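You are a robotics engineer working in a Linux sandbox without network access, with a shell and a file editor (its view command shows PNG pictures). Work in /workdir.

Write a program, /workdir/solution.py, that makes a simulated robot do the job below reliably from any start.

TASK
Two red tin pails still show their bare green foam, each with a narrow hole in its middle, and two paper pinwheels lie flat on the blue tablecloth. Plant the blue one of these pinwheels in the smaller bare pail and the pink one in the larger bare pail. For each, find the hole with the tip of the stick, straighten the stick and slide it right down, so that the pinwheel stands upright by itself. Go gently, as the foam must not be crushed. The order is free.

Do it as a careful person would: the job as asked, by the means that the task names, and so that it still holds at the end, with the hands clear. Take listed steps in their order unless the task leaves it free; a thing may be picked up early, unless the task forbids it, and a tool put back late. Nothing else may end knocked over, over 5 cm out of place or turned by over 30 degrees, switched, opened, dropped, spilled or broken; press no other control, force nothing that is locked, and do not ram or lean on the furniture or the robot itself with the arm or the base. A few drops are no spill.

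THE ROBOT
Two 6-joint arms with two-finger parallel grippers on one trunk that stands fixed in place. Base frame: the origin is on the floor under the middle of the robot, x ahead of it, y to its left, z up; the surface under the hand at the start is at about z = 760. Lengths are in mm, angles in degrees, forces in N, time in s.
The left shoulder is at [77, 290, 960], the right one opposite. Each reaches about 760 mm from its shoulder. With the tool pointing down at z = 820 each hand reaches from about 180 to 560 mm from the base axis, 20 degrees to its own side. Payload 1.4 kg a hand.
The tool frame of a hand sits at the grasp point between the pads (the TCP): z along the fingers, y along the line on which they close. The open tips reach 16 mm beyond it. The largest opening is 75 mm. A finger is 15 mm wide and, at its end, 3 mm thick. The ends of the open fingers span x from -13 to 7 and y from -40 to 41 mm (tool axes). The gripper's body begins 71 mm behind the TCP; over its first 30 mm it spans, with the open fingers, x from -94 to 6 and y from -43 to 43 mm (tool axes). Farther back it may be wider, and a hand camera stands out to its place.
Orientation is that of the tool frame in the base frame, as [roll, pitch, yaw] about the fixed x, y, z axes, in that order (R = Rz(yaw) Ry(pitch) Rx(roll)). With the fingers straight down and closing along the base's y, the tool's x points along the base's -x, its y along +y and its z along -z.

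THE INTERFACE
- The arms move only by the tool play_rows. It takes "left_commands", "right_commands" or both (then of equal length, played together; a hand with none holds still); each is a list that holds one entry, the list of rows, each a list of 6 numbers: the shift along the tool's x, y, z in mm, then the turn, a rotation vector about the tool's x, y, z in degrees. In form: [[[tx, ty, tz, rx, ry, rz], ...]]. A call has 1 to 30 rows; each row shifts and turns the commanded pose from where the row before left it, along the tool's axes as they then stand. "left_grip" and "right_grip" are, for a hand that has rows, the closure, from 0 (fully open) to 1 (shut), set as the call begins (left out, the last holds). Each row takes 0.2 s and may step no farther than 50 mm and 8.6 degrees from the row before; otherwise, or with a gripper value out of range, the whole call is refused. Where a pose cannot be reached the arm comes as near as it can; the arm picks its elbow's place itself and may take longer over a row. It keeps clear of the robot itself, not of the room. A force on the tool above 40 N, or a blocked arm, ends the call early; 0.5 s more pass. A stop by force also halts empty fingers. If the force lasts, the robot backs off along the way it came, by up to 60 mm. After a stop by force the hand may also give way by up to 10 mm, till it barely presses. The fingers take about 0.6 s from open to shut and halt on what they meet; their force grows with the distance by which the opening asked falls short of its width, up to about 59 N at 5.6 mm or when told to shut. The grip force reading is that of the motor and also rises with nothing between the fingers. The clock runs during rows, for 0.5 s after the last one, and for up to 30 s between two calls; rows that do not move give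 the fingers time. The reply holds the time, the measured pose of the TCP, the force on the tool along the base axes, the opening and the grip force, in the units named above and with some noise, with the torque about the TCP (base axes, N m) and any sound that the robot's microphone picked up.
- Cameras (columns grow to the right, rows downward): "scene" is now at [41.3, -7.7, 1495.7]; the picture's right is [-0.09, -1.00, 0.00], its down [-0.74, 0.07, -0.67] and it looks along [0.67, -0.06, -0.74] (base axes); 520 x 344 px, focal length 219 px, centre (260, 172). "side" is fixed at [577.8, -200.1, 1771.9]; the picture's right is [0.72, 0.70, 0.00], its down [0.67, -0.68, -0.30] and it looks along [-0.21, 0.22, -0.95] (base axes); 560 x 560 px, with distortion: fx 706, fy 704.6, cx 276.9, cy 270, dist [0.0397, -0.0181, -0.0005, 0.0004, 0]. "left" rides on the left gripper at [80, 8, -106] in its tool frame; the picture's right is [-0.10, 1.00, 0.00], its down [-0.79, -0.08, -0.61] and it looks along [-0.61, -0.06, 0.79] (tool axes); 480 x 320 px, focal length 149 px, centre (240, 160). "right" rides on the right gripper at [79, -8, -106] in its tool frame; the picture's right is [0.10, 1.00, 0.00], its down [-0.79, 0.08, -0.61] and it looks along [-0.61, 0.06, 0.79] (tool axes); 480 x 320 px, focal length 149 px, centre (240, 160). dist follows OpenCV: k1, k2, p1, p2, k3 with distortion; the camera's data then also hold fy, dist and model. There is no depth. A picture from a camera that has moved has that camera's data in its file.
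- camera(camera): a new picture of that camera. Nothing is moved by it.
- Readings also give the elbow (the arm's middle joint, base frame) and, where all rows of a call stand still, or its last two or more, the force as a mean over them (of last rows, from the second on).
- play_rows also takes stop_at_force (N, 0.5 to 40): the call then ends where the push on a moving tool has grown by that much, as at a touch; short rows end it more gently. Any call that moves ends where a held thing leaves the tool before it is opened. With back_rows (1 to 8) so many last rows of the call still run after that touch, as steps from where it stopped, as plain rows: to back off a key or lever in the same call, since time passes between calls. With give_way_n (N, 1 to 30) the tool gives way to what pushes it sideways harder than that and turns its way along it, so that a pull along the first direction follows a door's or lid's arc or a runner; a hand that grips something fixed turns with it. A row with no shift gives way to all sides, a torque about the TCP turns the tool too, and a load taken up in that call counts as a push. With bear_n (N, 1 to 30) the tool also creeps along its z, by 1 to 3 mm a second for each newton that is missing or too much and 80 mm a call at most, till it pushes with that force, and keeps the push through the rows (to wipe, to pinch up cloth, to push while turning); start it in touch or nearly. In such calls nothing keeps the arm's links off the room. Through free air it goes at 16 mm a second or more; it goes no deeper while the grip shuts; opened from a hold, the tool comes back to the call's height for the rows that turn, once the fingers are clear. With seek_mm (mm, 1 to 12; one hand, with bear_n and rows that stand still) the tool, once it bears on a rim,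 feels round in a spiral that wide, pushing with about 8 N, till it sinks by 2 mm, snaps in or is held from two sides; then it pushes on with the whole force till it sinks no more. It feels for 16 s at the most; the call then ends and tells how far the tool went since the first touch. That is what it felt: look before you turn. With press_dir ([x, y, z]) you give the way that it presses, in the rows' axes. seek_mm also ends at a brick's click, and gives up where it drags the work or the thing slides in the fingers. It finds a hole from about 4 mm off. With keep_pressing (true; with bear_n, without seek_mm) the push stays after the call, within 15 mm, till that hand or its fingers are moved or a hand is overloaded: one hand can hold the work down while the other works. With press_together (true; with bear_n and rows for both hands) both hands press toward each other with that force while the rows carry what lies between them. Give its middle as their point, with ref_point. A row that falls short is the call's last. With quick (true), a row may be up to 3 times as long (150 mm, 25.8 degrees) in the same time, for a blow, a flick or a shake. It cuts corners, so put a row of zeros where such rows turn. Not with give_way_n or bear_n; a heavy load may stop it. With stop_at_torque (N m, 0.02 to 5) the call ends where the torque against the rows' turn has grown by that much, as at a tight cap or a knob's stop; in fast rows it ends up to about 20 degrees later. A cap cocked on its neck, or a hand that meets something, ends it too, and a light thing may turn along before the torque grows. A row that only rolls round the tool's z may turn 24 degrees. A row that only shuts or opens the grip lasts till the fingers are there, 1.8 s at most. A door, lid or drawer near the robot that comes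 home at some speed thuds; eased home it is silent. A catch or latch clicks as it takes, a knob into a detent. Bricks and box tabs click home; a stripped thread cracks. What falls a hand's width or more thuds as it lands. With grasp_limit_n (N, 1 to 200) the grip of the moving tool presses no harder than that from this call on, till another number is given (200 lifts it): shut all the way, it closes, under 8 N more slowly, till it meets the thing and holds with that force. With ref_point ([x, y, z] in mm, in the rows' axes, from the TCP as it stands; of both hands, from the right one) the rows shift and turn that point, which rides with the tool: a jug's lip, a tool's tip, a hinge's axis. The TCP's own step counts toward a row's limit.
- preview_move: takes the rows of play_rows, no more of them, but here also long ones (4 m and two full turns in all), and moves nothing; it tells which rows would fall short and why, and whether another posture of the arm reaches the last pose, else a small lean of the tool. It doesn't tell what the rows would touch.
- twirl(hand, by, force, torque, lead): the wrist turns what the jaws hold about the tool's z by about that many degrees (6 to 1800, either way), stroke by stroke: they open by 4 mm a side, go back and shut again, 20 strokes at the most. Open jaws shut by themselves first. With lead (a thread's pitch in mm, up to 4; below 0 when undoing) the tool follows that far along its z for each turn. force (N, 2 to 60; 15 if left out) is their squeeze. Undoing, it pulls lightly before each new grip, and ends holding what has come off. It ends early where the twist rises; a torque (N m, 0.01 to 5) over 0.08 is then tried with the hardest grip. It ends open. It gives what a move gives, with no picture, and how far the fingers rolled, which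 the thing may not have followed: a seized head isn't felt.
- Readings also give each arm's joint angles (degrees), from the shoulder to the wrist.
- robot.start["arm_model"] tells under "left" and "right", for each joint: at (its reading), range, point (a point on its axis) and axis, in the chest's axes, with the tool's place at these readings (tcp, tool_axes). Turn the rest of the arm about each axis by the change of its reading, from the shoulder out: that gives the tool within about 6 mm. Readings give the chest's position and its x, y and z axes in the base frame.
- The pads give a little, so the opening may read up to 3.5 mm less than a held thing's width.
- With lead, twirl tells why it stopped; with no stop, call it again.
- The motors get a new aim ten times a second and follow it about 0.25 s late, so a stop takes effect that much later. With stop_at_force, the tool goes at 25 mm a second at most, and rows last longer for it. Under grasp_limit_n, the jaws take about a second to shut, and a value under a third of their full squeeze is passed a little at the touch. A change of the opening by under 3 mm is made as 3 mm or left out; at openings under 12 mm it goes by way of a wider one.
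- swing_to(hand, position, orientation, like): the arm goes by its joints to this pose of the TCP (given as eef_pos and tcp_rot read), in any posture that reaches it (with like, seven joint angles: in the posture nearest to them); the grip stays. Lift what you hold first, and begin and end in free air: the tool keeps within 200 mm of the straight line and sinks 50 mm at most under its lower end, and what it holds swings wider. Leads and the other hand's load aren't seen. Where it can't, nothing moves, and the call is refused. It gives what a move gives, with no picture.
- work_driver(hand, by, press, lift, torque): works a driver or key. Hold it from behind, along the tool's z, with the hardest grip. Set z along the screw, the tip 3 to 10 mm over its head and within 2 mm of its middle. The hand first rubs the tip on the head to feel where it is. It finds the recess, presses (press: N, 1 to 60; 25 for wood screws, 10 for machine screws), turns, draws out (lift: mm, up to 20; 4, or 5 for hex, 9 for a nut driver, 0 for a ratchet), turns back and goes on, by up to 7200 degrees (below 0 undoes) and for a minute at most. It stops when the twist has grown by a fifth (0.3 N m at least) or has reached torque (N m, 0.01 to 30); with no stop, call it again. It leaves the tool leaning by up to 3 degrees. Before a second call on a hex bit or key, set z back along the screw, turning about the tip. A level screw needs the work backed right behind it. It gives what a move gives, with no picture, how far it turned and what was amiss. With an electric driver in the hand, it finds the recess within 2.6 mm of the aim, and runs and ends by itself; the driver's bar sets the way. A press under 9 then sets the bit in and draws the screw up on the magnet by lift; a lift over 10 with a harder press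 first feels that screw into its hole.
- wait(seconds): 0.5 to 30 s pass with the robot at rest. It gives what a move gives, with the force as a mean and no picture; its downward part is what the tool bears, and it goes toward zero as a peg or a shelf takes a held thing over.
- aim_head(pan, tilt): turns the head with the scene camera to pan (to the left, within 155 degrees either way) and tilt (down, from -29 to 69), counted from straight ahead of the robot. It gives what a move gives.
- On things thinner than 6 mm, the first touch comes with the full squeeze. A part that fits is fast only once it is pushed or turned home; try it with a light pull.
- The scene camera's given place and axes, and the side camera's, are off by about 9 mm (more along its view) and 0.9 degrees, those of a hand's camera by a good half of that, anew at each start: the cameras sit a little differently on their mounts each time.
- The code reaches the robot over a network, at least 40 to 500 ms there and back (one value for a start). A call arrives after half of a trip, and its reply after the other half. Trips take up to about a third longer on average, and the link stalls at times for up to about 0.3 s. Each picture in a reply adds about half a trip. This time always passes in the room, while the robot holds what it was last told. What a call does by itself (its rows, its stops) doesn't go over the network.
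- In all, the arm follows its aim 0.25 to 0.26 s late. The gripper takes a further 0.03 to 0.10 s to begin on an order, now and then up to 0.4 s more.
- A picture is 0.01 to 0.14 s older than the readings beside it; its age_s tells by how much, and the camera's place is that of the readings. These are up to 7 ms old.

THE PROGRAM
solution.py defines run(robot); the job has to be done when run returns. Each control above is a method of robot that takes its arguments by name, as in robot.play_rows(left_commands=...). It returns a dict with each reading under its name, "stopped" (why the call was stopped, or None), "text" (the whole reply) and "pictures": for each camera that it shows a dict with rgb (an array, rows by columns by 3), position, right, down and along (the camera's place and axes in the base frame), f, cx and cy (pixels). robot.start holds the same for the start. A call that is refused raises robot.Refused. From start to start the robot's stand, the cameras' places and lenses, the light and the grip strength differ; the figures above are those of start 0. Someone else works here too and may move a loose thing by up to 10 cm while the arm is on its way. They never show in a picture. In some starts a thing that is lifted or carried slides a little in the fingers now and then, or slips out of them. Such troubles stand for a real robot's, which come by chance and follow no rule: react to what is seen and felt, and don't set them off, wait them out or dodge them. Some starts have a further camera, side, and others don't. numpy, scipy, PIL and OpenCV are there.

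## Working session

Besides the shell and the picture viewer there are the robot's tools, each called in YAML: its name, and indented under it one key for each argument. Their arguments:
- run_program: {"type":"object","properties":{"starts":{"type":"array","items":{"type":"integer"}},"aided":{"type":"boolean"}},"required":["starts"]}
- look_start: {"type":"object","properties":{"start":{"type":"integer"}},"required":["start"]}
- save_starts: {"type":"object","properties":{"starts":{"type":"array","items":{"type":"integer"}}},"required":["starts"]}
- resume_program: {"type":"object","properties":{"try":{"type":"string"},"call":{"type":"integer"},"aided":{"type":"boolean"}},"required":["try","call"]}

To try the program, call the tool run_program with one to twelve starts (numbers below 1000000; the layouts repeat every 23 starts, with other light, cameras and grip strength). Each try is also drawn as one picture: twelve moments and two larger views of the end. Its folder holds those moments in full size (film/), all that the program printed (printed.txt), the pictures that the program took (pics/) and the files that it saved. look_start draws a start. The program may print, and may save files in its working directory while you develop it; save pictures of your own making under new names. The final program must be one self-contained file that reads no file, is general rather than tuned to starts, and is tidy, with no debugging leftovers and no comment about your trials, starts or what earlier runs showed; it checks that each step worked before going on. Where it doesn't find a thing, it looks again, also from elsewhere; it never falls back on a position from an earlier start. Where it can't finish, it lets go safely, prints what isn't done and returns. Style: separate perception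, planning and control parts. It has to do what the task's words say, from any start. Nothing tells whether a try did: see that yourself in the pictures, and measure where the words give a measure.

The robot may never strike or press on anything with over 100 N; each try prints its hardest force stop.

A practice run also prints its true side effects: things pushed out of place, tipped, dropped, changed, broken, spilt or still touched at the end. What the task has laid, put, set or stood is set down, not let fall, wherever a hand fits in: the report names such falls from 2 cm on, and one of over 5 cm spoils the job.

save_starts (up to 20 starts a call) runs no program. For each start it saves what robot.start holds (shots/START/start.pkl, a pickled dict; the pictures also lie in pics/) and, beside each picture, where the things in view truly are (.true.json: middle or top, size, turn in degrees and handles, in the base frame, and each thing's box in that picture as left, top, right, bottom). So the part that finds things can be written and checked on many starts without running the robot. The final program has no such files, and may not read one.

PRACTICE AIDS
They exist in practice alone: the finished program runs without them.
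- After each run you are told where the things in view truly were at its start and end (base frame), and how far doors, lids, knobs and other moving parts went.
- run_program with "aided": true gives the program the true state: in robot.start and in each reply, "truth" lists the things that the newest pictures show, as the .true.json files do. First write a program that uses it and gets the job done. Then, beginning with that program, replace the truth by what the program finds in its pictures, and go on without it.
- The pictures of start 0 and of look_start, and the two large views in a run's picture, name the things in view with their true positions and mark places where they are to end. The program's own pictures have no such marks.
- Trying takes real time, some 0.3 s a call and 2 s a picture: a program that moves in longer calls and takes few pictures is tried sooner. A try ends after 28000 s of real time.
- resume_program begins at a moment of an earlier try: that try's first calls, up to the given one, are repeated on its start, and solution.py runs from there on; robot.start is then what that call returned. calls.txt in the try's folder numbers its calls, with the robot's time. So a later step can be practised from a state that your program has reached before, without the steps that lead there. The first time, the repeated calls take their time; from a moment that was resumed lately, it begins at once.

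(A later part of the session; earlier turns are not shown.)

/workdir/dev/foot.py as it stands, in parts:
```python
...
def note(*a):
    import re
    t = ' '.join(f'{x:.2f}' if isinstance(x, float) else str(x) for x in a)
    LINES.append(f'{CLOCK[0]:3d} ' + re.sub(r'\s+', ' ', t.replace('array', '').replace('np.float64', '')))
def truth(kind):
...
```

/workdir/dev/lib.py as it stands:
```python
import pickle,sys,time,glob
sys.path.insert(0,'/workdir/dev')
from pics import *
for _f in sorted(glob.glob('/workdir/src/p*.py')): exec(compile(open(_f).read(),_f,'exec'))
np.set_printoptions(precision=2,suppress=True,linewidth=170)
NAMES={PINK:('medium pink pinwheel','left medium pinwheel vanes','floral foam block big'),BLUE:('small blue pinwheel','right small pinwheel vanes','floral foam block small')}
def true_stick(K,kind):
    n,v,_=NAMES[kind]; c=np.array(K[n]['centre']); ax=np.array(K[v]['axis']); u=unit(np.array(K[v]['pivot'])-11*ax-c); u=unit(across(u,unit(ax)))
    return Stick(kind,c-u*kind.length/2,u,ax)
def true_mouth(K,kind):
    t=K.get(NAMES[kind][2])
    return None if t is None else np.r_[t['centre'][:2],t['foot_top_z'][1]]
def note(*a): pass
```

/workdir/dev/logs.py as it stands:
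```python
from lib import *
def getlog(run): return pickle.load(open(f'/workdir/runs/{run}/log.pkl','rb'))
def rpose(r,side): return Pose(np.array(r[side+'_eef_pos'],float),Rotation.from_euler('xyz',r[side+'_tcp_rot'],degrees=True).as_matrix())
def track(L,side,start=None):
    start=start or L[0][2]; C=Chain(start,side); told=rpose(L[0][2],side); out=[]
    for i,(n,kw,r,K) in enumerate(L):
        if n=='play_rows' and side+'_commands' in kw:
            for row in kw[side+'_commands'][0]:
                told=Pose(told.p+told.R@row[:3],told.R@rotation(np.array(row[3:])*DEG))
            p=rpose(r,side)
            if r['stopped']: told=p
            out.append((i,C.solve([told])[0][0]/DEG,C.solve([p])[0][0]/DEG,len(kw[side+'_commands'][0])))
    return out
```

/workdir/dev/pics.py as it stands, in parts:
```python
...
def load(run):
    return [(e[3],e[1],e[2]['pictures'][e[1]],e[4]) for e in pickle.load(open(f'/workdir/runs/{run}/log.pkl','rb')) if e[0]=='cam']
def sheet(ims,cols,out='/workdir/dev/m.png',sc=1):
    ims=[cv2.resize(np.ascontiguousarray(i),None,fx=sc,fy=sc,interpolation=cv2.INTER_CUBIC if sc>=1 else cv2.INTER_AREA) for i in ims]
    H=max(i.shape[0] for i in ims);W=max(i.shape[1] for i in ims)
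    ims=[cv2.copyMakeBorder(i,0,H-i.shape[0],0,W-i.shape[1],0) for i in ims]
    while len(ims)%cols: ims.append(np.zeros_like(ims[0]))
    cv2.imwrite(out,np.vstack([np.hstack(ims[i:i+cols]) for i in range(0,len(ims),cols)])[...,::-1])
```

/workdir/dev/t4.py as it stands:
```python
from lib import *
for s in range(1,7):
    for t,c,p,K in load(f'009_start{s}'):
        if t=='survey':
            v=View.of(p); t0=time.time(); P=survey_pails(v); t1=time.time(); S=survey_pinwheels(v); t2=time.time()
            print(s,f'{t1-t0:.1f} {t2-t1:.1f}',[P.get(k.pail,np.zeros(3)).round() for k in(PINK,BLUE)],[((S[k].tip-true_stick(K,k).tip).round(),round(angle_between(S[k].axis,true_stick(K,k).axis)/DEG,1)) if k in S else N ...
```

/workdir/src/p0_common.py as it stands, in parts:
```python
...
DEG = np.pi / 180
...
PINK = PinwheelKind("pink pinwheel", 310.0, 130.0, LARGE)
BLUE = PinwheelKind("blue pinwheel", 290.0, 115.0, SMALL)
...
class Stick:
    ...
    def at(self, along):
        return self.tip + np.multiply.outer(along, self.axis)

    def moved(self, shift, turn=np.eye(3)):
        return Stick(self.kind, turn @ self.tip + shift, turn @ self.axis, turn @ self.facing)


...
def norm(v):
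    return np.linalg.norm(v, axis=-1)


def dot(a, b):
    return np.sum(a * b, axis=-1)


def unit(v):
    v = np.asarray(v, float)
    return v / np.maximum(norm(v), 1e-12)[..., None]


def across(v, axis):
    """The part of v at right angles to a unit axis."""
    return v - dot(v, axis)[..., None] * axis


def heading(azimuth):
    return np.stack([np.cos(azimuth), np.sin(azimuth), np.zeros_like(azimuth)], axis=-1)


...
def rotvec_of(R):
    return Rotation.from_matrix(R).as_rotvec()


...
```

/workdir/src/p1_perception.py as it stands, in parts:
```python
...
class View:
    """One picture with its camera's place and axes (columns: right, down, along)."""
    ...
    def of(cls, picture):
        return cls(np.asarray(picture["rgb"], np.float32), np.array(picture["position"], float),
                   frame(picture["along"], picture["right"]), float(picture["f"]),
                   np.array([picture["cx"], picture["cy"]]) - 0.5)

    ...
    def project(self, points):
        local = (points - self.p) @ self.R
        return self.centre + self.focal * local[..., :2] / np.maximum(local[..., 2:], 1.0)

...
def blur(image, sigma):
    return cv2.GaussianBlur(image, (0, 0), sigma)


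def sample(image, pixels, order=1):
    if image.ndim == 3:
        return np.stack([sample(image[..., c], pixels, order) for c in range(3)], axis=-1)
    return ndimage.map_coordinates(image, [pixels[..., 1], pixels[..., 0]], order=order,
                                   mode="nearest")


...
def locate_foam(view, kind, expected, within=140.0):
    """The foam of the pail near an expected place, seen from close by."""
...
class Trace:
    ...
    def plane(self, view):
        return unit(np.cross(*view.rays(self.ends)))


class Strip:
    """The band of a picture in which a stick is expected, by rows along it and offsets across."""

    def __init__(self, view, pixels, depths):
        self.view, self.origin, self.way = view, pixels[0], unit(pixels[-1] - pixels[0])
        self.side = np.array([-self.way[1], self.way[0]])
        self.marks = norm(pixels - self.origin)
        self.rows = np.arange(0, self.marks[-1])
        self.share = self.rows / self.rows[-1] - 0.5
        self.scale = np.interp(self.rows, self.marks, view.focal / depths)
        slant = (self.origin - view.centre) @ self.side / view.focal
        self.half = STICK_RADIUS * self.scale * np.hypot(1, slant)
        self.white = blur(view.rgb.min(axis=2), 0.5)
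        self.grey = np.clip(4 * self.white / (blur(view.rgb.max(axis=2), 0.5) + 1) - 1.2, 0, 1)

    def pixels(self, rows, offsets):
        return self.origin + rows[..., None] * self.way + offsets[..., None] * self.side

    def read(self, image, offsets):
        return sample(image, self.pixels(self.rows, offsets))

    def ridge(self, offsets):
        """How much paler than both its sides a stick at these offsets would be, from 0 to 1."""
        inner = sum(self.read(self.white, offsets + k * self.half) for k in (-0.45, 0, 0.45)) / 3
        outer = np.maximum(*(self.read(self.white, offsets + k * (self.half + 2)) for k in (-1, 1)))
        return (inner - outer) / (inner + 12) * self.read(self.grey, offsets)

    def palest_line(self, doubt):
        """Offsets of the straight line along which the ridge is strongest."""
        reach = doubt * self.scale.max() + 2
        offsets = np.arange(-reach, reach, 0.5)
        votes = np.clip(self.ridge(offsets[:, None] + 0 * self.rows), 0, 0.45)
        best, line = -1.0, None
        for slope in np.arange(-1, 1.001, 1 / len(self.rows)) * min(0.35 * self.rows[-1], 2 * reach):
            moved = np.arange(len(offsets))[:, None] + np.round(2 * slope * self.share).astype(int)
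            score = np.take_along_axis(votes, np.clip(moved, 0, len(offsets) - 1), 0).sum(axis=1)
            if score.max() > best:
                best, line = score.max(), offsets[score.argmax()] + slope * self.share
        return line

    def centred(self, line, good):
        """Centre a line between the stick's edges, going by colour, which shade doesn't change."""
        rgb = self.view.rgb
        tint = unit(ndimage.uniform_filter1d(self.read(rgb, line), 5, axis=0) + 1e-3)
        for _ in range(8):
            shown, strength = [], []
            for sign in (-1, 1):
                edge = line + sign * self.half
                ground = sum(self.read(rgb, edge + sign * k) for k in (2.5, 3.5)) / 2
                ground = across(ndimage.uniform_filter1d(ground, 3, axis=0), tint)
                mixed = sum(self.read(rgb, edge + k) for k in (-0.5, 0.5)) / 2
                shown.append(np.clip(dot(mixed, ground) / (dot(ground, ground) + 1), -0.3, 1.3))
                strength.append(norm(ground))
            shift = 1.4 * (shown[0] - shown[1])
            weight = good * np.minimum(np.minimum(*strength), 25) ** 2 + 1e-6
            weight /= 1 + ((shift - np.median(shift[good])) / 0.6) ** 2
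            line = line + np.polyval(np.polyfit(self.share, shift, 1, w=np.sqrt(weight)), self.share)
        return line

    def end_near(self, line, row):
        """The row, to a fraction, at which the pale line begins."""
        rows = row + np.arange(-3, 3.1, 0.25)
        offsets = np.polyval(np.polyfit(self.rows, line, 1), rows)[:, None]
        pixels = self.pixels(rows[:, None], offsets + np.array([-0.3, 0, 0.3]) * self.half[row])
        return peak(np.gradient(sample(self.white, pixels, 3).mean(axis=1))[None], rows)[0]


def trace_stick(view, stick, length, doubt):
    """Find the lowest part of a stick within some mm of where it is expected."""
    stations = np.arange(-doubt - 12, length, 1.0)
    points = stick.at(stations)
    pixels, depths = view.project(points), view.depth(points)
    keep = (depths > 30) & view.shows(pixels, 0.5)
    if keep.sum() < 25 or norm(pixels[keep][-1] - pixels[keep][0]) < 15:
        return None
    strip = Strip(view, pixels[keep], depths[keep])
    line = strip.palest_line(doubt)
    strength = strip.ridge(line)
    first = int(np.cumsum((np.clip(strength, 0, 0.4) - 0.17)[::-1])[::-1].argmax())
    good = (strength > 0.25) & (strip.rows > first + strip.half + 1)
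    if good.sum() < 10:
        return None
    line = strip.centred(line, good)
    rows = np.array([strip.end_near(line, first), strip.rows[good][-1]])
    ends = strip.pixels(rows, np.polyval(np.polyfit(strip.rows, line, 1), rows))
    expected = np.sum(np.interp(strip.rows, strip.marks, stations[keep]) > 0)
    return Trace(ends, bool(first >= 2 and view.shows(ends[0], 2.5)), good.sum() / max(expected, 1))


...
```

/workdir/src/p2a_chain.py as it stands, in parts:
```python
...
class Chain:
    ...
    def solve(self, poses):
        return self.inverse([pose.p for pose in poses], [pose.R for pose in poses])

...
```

```bash
cd /workdir; cut -c1-400 $(ls -d runs/* | tail -1)/notes.txt | tail -n +2
```

```text
 41 yaw -70 [10.83 22.88 79.59 29.20 38.38 -33.81]
 55 steps [[-2.42 -0.85 -0.65 -1.18 -1.45 -1.35 -0.98 -1.08 -1.55 -1.18 -1.38 -1.18 -0.08 -0.72] [ 2.63 1.81 1.21 1.35 1.13 1.33 1.25 1.25 1.03 1.25 0.95 0.95 0.92 0.87] [ 1.50 3.70 4.00 2.90 2.80 2.30 3.20 3.00 2.90 3.50 3.40 4.80 6.10 5.60]]
 69 [0, 0, 14] 3 [-1.68 0.78 2.52] [ 0.48 0.26 1.44] [-1.93 -1.82 -1.40 -0.89 -1.53 -1.61 -2.56] [ 1.09 1.08 0.71 0.25 0.83 0.76 0.74]
 83 [0, 0, 14] 7 [-2.43 0.90 1.84] [ 0.66 0.26 2.04] [-2.38 -2.79 -2.11 -1.23 -2.13 -3.47 -2.91] [ 1.02 0.91 1.28 0.56 0.55 1.16 0.79]
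 97 [4, 7, 14] 3 [-2.07 1.52 -2.54] [ 0.53 0.68 1.86] [-1.61 -1.14 -2.35 -2.79 -2.27 -1.82 -2.54] [ 1.56 1.32 1.96 1.60 0.55 2.79 0.88]
111 [4, 7, 14] 7 [-1.86 1.34 -2.57] [ 0.24 0.32 1.16] [-1.45 -2.31 -1.72 -1.75 -1.92 -1.89 -1.96] [ 0.62 1.57 1.29 1.39 1.67 1.50 1.34]
112 yaw -40 [18.39 11.97 97.99 7.32 70.41 -8.85]
126 steps [[-1.21 -2.70 -2.31 -2.61 -2.52 -2.52 -2.34 -2.58 -3.12 -2.94 -2.80 -2.02 -2.46 -2.32] [ 1.84 1.48 1.74 1.54 1.49 1.59 1.54 2.28 1.59 1.54 1.53 1.32 1.73 1.62] [-4.38 -5.98 -4.88 -4.48 -4.38 -4.08 -3.79 -3.99 -3.18 -2.69 -2.29 -0.59 -0.89 -0.29]]
140 [0, 0, 14] 3 [-2.64 0.87 -1.08] [ 0.61 0.41 1.89] [-2.24 -2.90 -1.72 -3.28 -2.10 -3.57 -2.64] [ 1.21 1.04 0.03 0.62 1.38 0.96 0.82]
154 [0, 0, 14] 7 [-2.31 0.10 -0.48] [ 0.39 0.37 0.87] [-2.30 -1.57 -2.38 -2.50 -2.12 -2.31 -2.96] [ 0.54 -0.35 0.49 0.29 -0.47 -0.04 0.25]
168 [4, 7, 14] 3 [-2.46 1.58 0.48] [ 0.67 0.22 1.58] [-2.14 -1.66 -1.97 -2.64 -2.07 -3.80 -2.94] [ 2.00 1.44 1.50 1.34 1.78 1.58 1.40]
182 [4, 7, 14] 7 [-2.01 1.59 0.51] [ 0.55 0.63 0.91] [-2.96 -2.44 -1.99 -2.13 -1.40 -1.90 -1.22] [ 2.24 1.39 2.46 1.82 1.75 0.87 0.62]
```

```bash
cd /workdir/dev; cat > t7.py <<'E'
from logs import *
def draw(v,foam,tr,pail,sc=2,gain=1.3):
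    im=cv2.resize(np.clip(v.rgb*gain,0,255).astype(np.uint8),None,fx=sc,fy=sc,interpolation=cv2.INTER_CUBIC)
    P=lambda x:tuple(np.round((x+0.5)*sc-0.5).astype(int).tolist())
    if foam is not None:
        for r,n in((pail.foam_radius,200),(4.5,12)):
            for x in foam.view.project(foam.mouth+r*heading(np.linspace(0,6.283,n))): cv2.circle(im,P(x),0,(255,255,0),1)
    if tr is not None: cv2.line(im,P(tr.ends[0]),P(tr.ends[1]),(255,0,255),1)
    return im
if __name__=='__main__':
  L=getlog(sys.argv[1]); kind=PINK if sys.argv[2]=='p' else BLUE; ims=[]
  for i in map(int,sys.argv[3:]):
    n,kw,r,K=L[i]; c=kw['camera']; v=View.of(r['pictures'][c]); m=true_mouth(K,kind); f=locate_foam(v,kind.pail,m); ts=true_stick(K,kind)
    tr=trace_stick(f.view,ts.moved(f.mouth-m),70,10); nn=tr.plane(f.view)
    print(i,c,f.hole_seen,round(f.misfit,2),rotvec_of(f.view.R@v.R.T)[:2]/DEG,f.mouth-m,'n',nn,'tilt',round(nn[2]/DEG,1),'res',round(nn@ts.axis/DEG,1))
    ims.append(draw(v,f,tr,kind.pail)[:400])
  sheet(ims[-4:],2)
E
python3 t7.py 011_start3 p 60 61 70 71 80 81 83 84 90 91
```

```text
60 left False 0.12 [ 1.28 -1.19] [-1.45  2.34  0.89] n [-0.95 -0.31 -0.03] tilt -1.9 res -1.9
61 right True 0.16 [-6.24 -1.62] [ -8.31 -16.46  -7.41] n [ 0.28 -0.96  0.02] tilt 1.3 res -0.5
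70 left True 0.14 [ 1.45 -1.36] [-0.14  3.49  1.2 ] n [-0.95 -0.31 -0.  ] tilt -0.3 res -2.2
71 right True 0.19 [-6.18 -1.76] [ -8.09 -16.41  -6.87] n [ 0.28 -0.96 -0.  ] tilt -0.0 res -0.8
80 left True 0.13 [ 1.42 -1.31] [-0.27  3.22  1.62] n [-0.95 -0.31 -0.  ] tilt -0.2 res -2.0
81 right True 0.21 [-6.28 -1.71] [ -8.06 -16.97  -7.15] n [ 0.29 -0.96  0.04] tilt 2.2 res -0.3
83 left True 0.15 [ 1.51 -1.34] [-0.37  1.31  1.78] n [-0.95 -0.32 -0.  ] tilt -0.1 res -2.3
84 right False 0.2 [-6.19 -1.69] [ -8.18 -16.56  -7.27] n [ 0.29 -0.96  0.  ] tilt 0.3 res 0.1
90 left False 0.14 [ 1.5  -1.31] [-0.9   1.37  0.96] n [-0.95 -0.32 -0.01] tilt -0.5 res -2.7
91 right False 0.18 [-6.21 -1.6 ] [ -8.53 -16.68  -7.67] n [ 0.29 -0.96  0.01] tilt 0.7 res 0.4
```

View /workdir/dev/m.png

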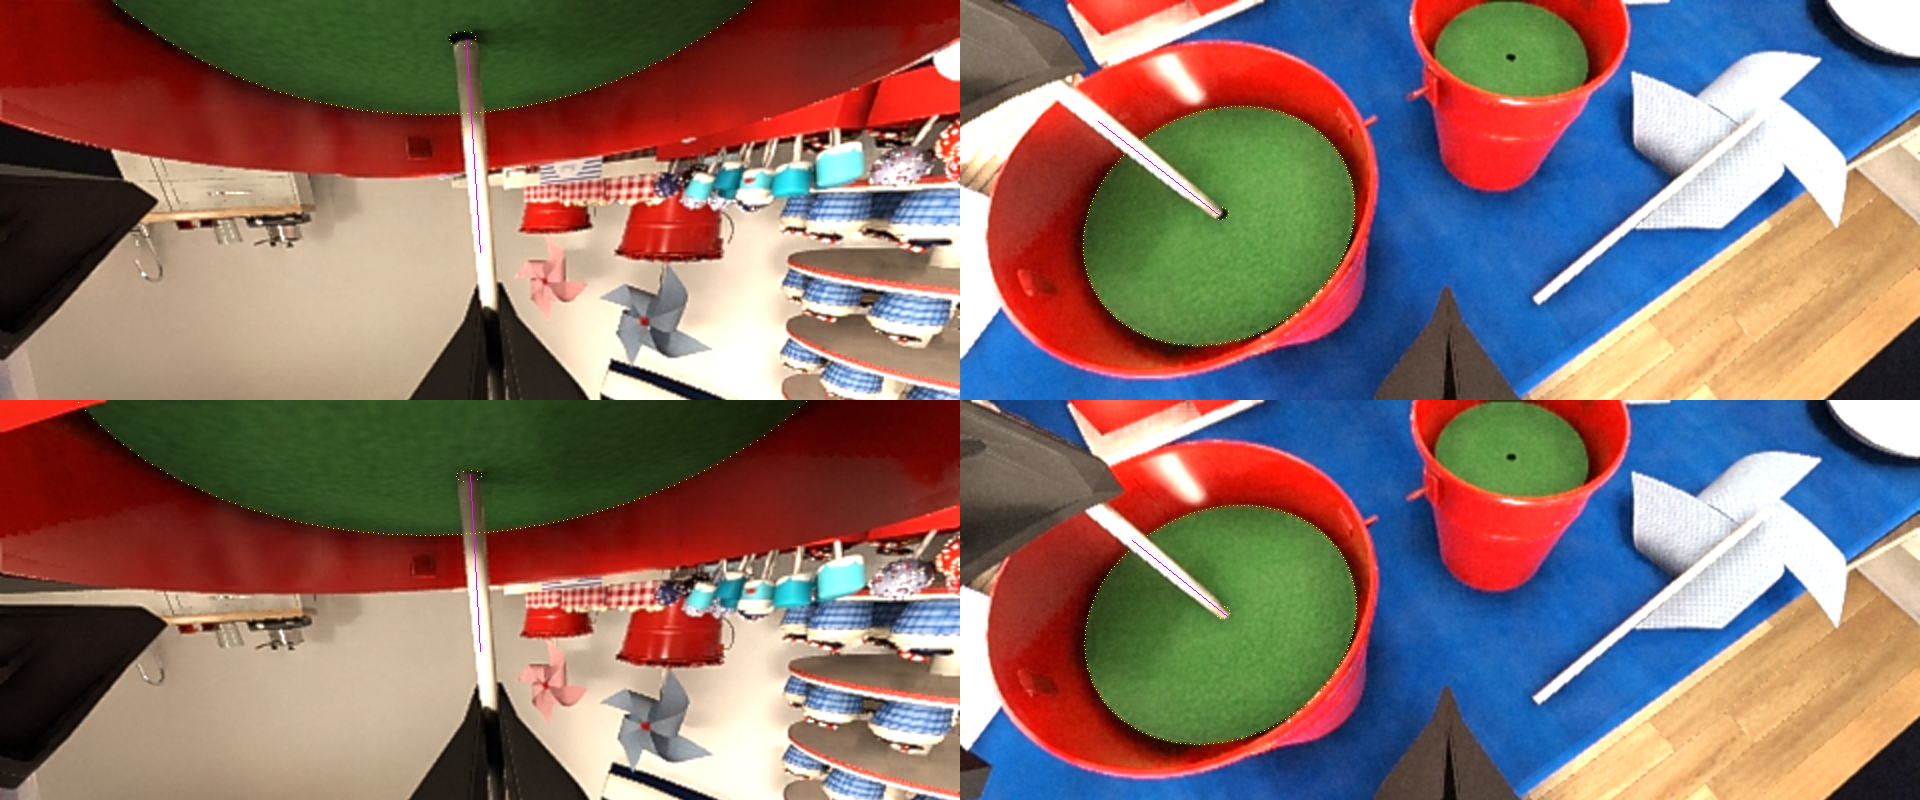

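```bash
cd /workdir/dev; python3 - <<'E'
from logs import *
L=getlog('011_start3'); ims=[]
def strip(p,K,kind):
    v=View.of(p); m=true_mouth(K,kind); f=locate_foam(v,kind.pail,m); ts=true_stick(K,kind).moved(f.mouth-m)
    tr=trace_stick(f.view,ts,70,10); way=unit(tr.ends[1]-tr.ends[0]); side=np.array([-way[1],way[0]])
    r,o=np.meshgrid(np.arange(-8,135,1/6),np.arange(-14,14,1/6),indexing='ij')
    im=np.clip(sample(v.rgb,tr.ends[0]+r[...,None]*way+o[...,None]*side,3),0,255).astype(np.uint8)
    im[::6,84]=(255,0,255)
    pts=f.view.project(ts.at(np.arange(0,100.,2)))-tr.ends[0]; off=pts@side; off-=off[3]
    for a,b in zip(pts@way,off): cv2.circle(im,(int((b+14)*6),int((a+8)*6)),1,(0,255,255),-1)
    return im
n,kw,r,K=L[83]; ims.append(strip(r['pictures']['left'],K,PINK))
for s in (1,2,4,6):
    n=0
    for t,c,p,K in load(f'009_start{s}'):
        if t=='survey': n+=1
        kind=PINK if n==1 else BLUE
        if t=='hov10' and (c=='left')==(kind is PINK): ims.append(strip(p,K,kind))
sheet(ims,9)
E
```

```text
(no output)
```

View /workdir/dev/m.png

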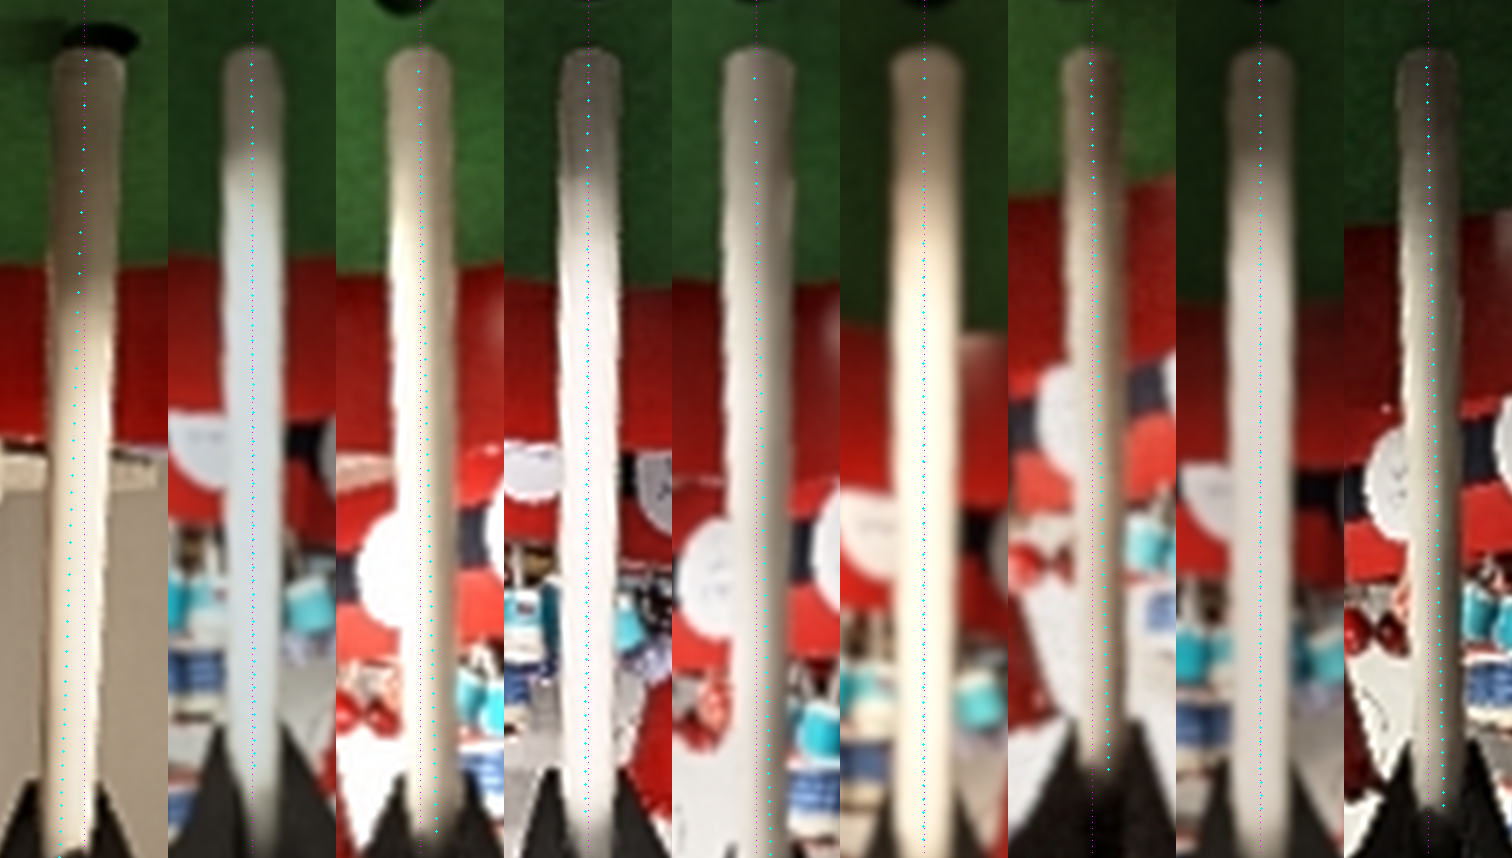

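```bash
cd /workdir; python3 - <<'E'
s=open('src/p1_perception.py').read()
a=s.index('    def centred(self'); b=s.index('    def end_near')
s=s[:a]+'''    def centred(self, line, used):
        """Centre a line between the stick's edges, going mostly by colour, which shade leaves be."""
        def colour(offsets):
            return sum(self.read(self.view.rgb, offsets + k) for k in (-0.5, 0.5))[..., used, :] / 2

        signs = np.array([[-1.0], [1.0]])
        terms = np.stack(np.broadcast_arrays(1.0, self.share[used], signs), axis=-1).reshape(-1, 3)
        tint, widen = unit(colour(line) + 1e-3), 0.0
        for _ in range(10):
            edge = line + signs * (self.half + widen)
            inner = colour(edge - signs * np.minimum(self.half, 2.2))
            step = ndimage.uniform_filter1d(colour(edge + 2.7 * signs) - inner, 3, axis=1)
            telling = 0.05 * step + 0.95 * across(step, tint)
            contrast = dot(telling, step) + 1
            outside = np.clip(dot(telling, colour(edge) - inner) / contrast, -0.2, 1.2)
            shift = (2.4 * signs * (0.5 - outside)).ravel()
            weight = np.minimum(contrast.ravel(), 600) / 600 / (1 + (shift / 0.6) ** 2)
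            fit = np.linalg.solve(terms.T * weight @ terms + np.diag([0.1, 0.02, 2.0]),
                                  terms.T * weight @ shift - [0, 0, 2.0 * widen])
            line, widen = line + fit[0] + fit[1] * self.share, widen + fit[2]
        return line

'''+s[b:]
s=s.replace('''    line = strip.centred(line, good)
''','''    line = strip.centred(line, (strip.rows > first + strip.half) & (strip.rows <= strip.rows[good][-1]))
''')
open('src/p1_perception.py','w').write(s)
E
cd dev; python3 - <<'E'
from logs import *
L=getlog('011_start3'); ims=[]
def strip(p,K,kind):
    v=View.of(p); m=true_mouth(K,kind); f=locate_foam(v,kind.pail,m); ts=true_stick(K,kind).moved(f.mouth-m)
    tr=trace_stick(f.view,ts,80,10); way=unit(tr.ends[1]-tr.ends[0]); side=np.array([-way[1],way[0]])
    print(round(tr.plane(f.view)@ts.axis/DEG,1),end=' ')
    r,o=np.meshgrid(np.arange(-8,135,1/5),np.arange(-11,11,1/5),indexing='ij')
    im=np.clip(sample(v.rgb,tr.ends[0]+r[...,None]*way+o[...,None]*side,3),0,255).astype(np.uint8)
    im[::3,[55-28,55,55+28]]=(255,0,255)
    return im
for i,c in((83,'left'),(84,'right')): n,kw,r,K=L[i]; ims.append(strip(r['pictures'][c],K,PINK))
for s in range(1,7):
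    n=0
    for t,c,p,K in load(f'009_start{s}'):
        if t=='survey': n+=1
        kind=PINK if n==1 else BLUE
        if t=='hov10' and (c=='left')==(kind is PINK): ims.append(strip(p,K,kind))
sheet(ims,14)
E
```

```text
-1.3 -0.3 0.2 1.3 -0.2 1.1 -0.1 1.5 0.1 5.4 0.1 1.1 0.2 3.3 
```

View /workdir/dev/m.png

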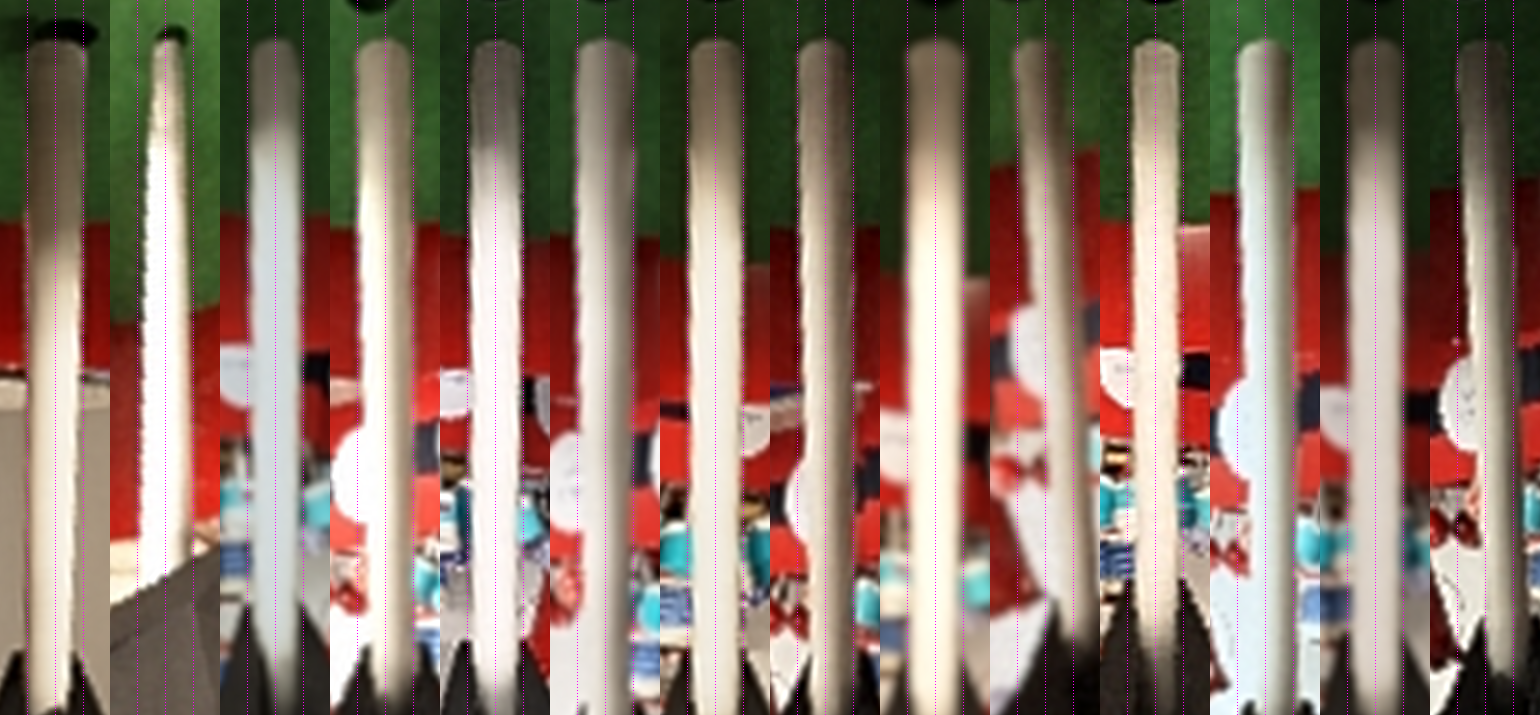

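```bash
cd /workdir; python3 - <<'E'
s=open('src/p1_perception.py').read()
a=s.index("        self.white = blur(view.rgb.min(axis=2), 0.5)"); b=s.index('    def centred(self')
s=s[:a]+'''        self.white = blur(view.rgb.min(axis=2), 0.5)
        self.plain = plainness(view.rgb)

    def pixels(self, rows, offsets):
        return self.origin + rows[..., None] * self.way + offsets[..., None] * self.side

    def read(self, image, offsets):
        return sample(image, self.pixels(self.rows, offsets))

    def votes(self, offsets):
        """How much, from 0 to 1, each row looks like a stick at these offsets."""
        votes = 0.0
        for sign in (-1, 1):
            inside, outside = (offsets + sign * np.maximum(self.half + k, 0) for k in (-1.5, 1.5))
            inner = self.read(self.view.rgb, inside)
            step = self.read(self.view.rgb, outside) - inner
            contrast = np.sqrt(dot(telling(step, unit(inner)), step)) / (0.06 * norm(inner) + 12)
            votes = votes + np.minimum(contrast, 1) * self.read(self.plain, inside) / 2
        return votes * self.read(self.plain, offsets)

    def best_line(self, doubt):
        """Offsets of the straight line that gathers the most votes."""
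        reach = doubt * self.scale.max() + 2
        offsets = np.arange(-reach, reach, 0.5)
        votes = self.votes(offsets[:, None] + 0 * self.rows) ** 2
        best, line = -1.0, None
        for slope in np.arange(-1, 1.001, 1 / len(self.rows)) * min(0.35 * self.rows[-1], 2 * reach):
            moved = np.arange(len(offsets))[:, None] + np.round(2 * slope * self.share).astype(int)
            score = np.take_along_axis(votes, np.clip(moved, 0, len(offsets) - 1), 0).sum(axis=1)
            if score.max() > best:
                best, line = score.max(), offsets[score.argmax()] + slope * self.share
        return line

'''+s[b:]
s=s.replace('''            telling = 0.05 * step + 0.95 * across(step, tint)
            contrast = dot(telling, step) + 1
            outside = np.clip(dot(telling, colour(edge) - inner) / contrast, -0.2, 1.2)''','''            contrast = dot(telling(step, tint), step) + 1
            outside = np.clip(dot(telling(step, tint), colour(edge) - inner) / contrast, -0.2, 1.2)''')
s=s.replace('''"""Centre a line between the stick's edges, going mostly by colour, which shade leaves be."""''','''"""Move a line till both edges of the stick are equally far from it."""''')
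s=s.replace('''class Strip:''','''def plainness(rgb):
    """From 0 to 1, how well each pixel could be the white of a stick, lit or shaded."""
    rgb = blur(rgb, 0.4)
    low, high, mean = rgb.min(axis=2), rgb.max(axis=2) + 1, rgb.mean(axis=2)
    neutral = 2 - 12 * np.abs(rgb[..., 1] - mean) / (mean + 5)
    pale = (low / high - 0.25) / 0.15
    lit = (low - 0.05 * np.percentile(low, 90)) / 8
    return np.clip(np.minimum(np.minimum(neutral, pale), lit), 0, 1)


def telling(step, tint):
    """A step in colour with its change of brightness played down, as shade makes one too."""
    return 0.05 * step + 0.95 * across(step, tint)


class Strip:''')
a=s.index("    line = strip.palest_line(doubt)"); b=s.index("    rows = np.array([strip.end_near")
s=s[:a]+'''    line = strip.best_line(doubt)
    votes = strip.votes(line)
    first = int(np.cumsum((votes - 0.3)[::-1])[::-1].argmax())
    good = (votes > 0.4) & (strip.rows > first + strip.half)
    if good.sum() < 10:
        return None
    line = strip.centred(line, good)
'''+s[b:]
s=s.replace("rows = row + np.arange(-3, 3.1, 0.25)","rows = row + np.arange(-4, 3.1, 0.25)")
open('src/p1_perception.py','w').write(s)
E
cd dev; cat > t8.py <<'E'
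from logs import *
L=getlog('011_start3'); ims=[]
def strip(p,K,kind):
    v=View.of(p); m=true_mouth(K,kind); f=locate_foam(v,kind.pail,m); ts=true_stick(K,kind).moved(f.mouth-m)
    tr=trace_stick(f.view,ts,80,10); way=unit(tr.ends[1]-tr.ends[0]); side=np.array([-way[1],way[0]])
    print(round(tr.plane(f.view)@ts.axis/DEG,1),end=' ')
    r,o=np.meshgrid(np.arange(-8,135,1/5),np.arange(-11,11,1/5),indexing='ij')
    im=np.clip(sample(v.rgb,tr.ends[0]+r[...,None]*way+o[...,None]*side,3),0,255).astype(np.uint8)
    im[::3,[55-28,55,55+28]]=(255,0,255); im[40,::3]=(255,255,0)
    return im
for i,c in((83,'left'),(84,'right')): n,kw,r,K=L[i]; ims.append(strip(r['pictures'][c],K,PINK))
for s in range(1,7):
    n=0
    for t,c,p,K in load(f'009_start{s}'):
        if t=='survey': n+=1
        kind=PINK if n==1 else BLUE
        if t=='hov10' and (c=='left')==(kind is PINK): ims.append(strip(p,K,kind))
sheet(ims,14)
E
python3 t8.py; echo;  python3 t4.py | sed 's/array//g; s/np.float64//g' | cut -d']' -f4-
```

```text
-0.8 -0.3 0.1 0.7 -0.2 0.9 -0.1 0.6 -0.0 0.6 0.1 -0.1 0.2 0.7 
 [(([ 4., -3., -6.]), (0.3)), (([ 4., -7., -3.]), (0.8))]
 [(([ 5., -4., -5.]), (0.4)), (([ 4., -7., -3.]), (0.9))]
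 [(([ 6., 42., -5.]), (1.3)), (([ 3., -6., -4.]), (1.4))]
 [(([ -0., -11.,  -6.]), (0.8)), (([-1., -8., -3.]), (0.6))]
 [(([ -2., -12.,  -6.]), (0.5)), (([-1., -8., -3.]), (0.7))]
 [(([-2., 24., -6.]), (0.6)), (([ -1., -10.,  -3.]), (0.7))]
 [(([-19.,  -1.,  -6.]), (0.8)), (([-21.,  -3.,  -3.]), (0.6))]
 [(([-20.,  -1.,  -6.]), (1.1)), (([-21.,  -3.,  -3.]), (0.6))]
 [(([-20.,  49.,  -6.]), (0.4)), (([-22.,  -4.,  -3.]), (0.5))]
 [(([-14.,   3.,  -6.]), (1.3)), (([-10.,  11.,  -3.]), (0.8))]
 [(([-12.,   1.,  -5.]), (0.2)), (([-10.,  11.,  -3.]), (0.7))]
 [(([-12.,   1.,  -5.]), (0.3)), (([-11.,  11.,  -3.]), (0.8))]
 [(([-8., -1., -6.]), (0.0)), (([-11.,  -3.,  -3.]), (0.4))]
 [(([-9., -1., -6.]), (0.3)), (([-11.,  -3.,  -3.]), (0.4))]
 [(([-9., -1., -6.]), (0.4)), (([-10.,  -4.,  -3.]), (0.4))]
 [(([-2., -2., -6.]), (1.2)), (([-5., -2., -3.]), (0.3))]
 [(([-2., -0., -5.]), (0.5)), (([-5., -1., -3.]), (0.3))]
 [(([-2., 14., -5.]), (0.5)), (([-4., -3., -3.]), (0.3))]
```

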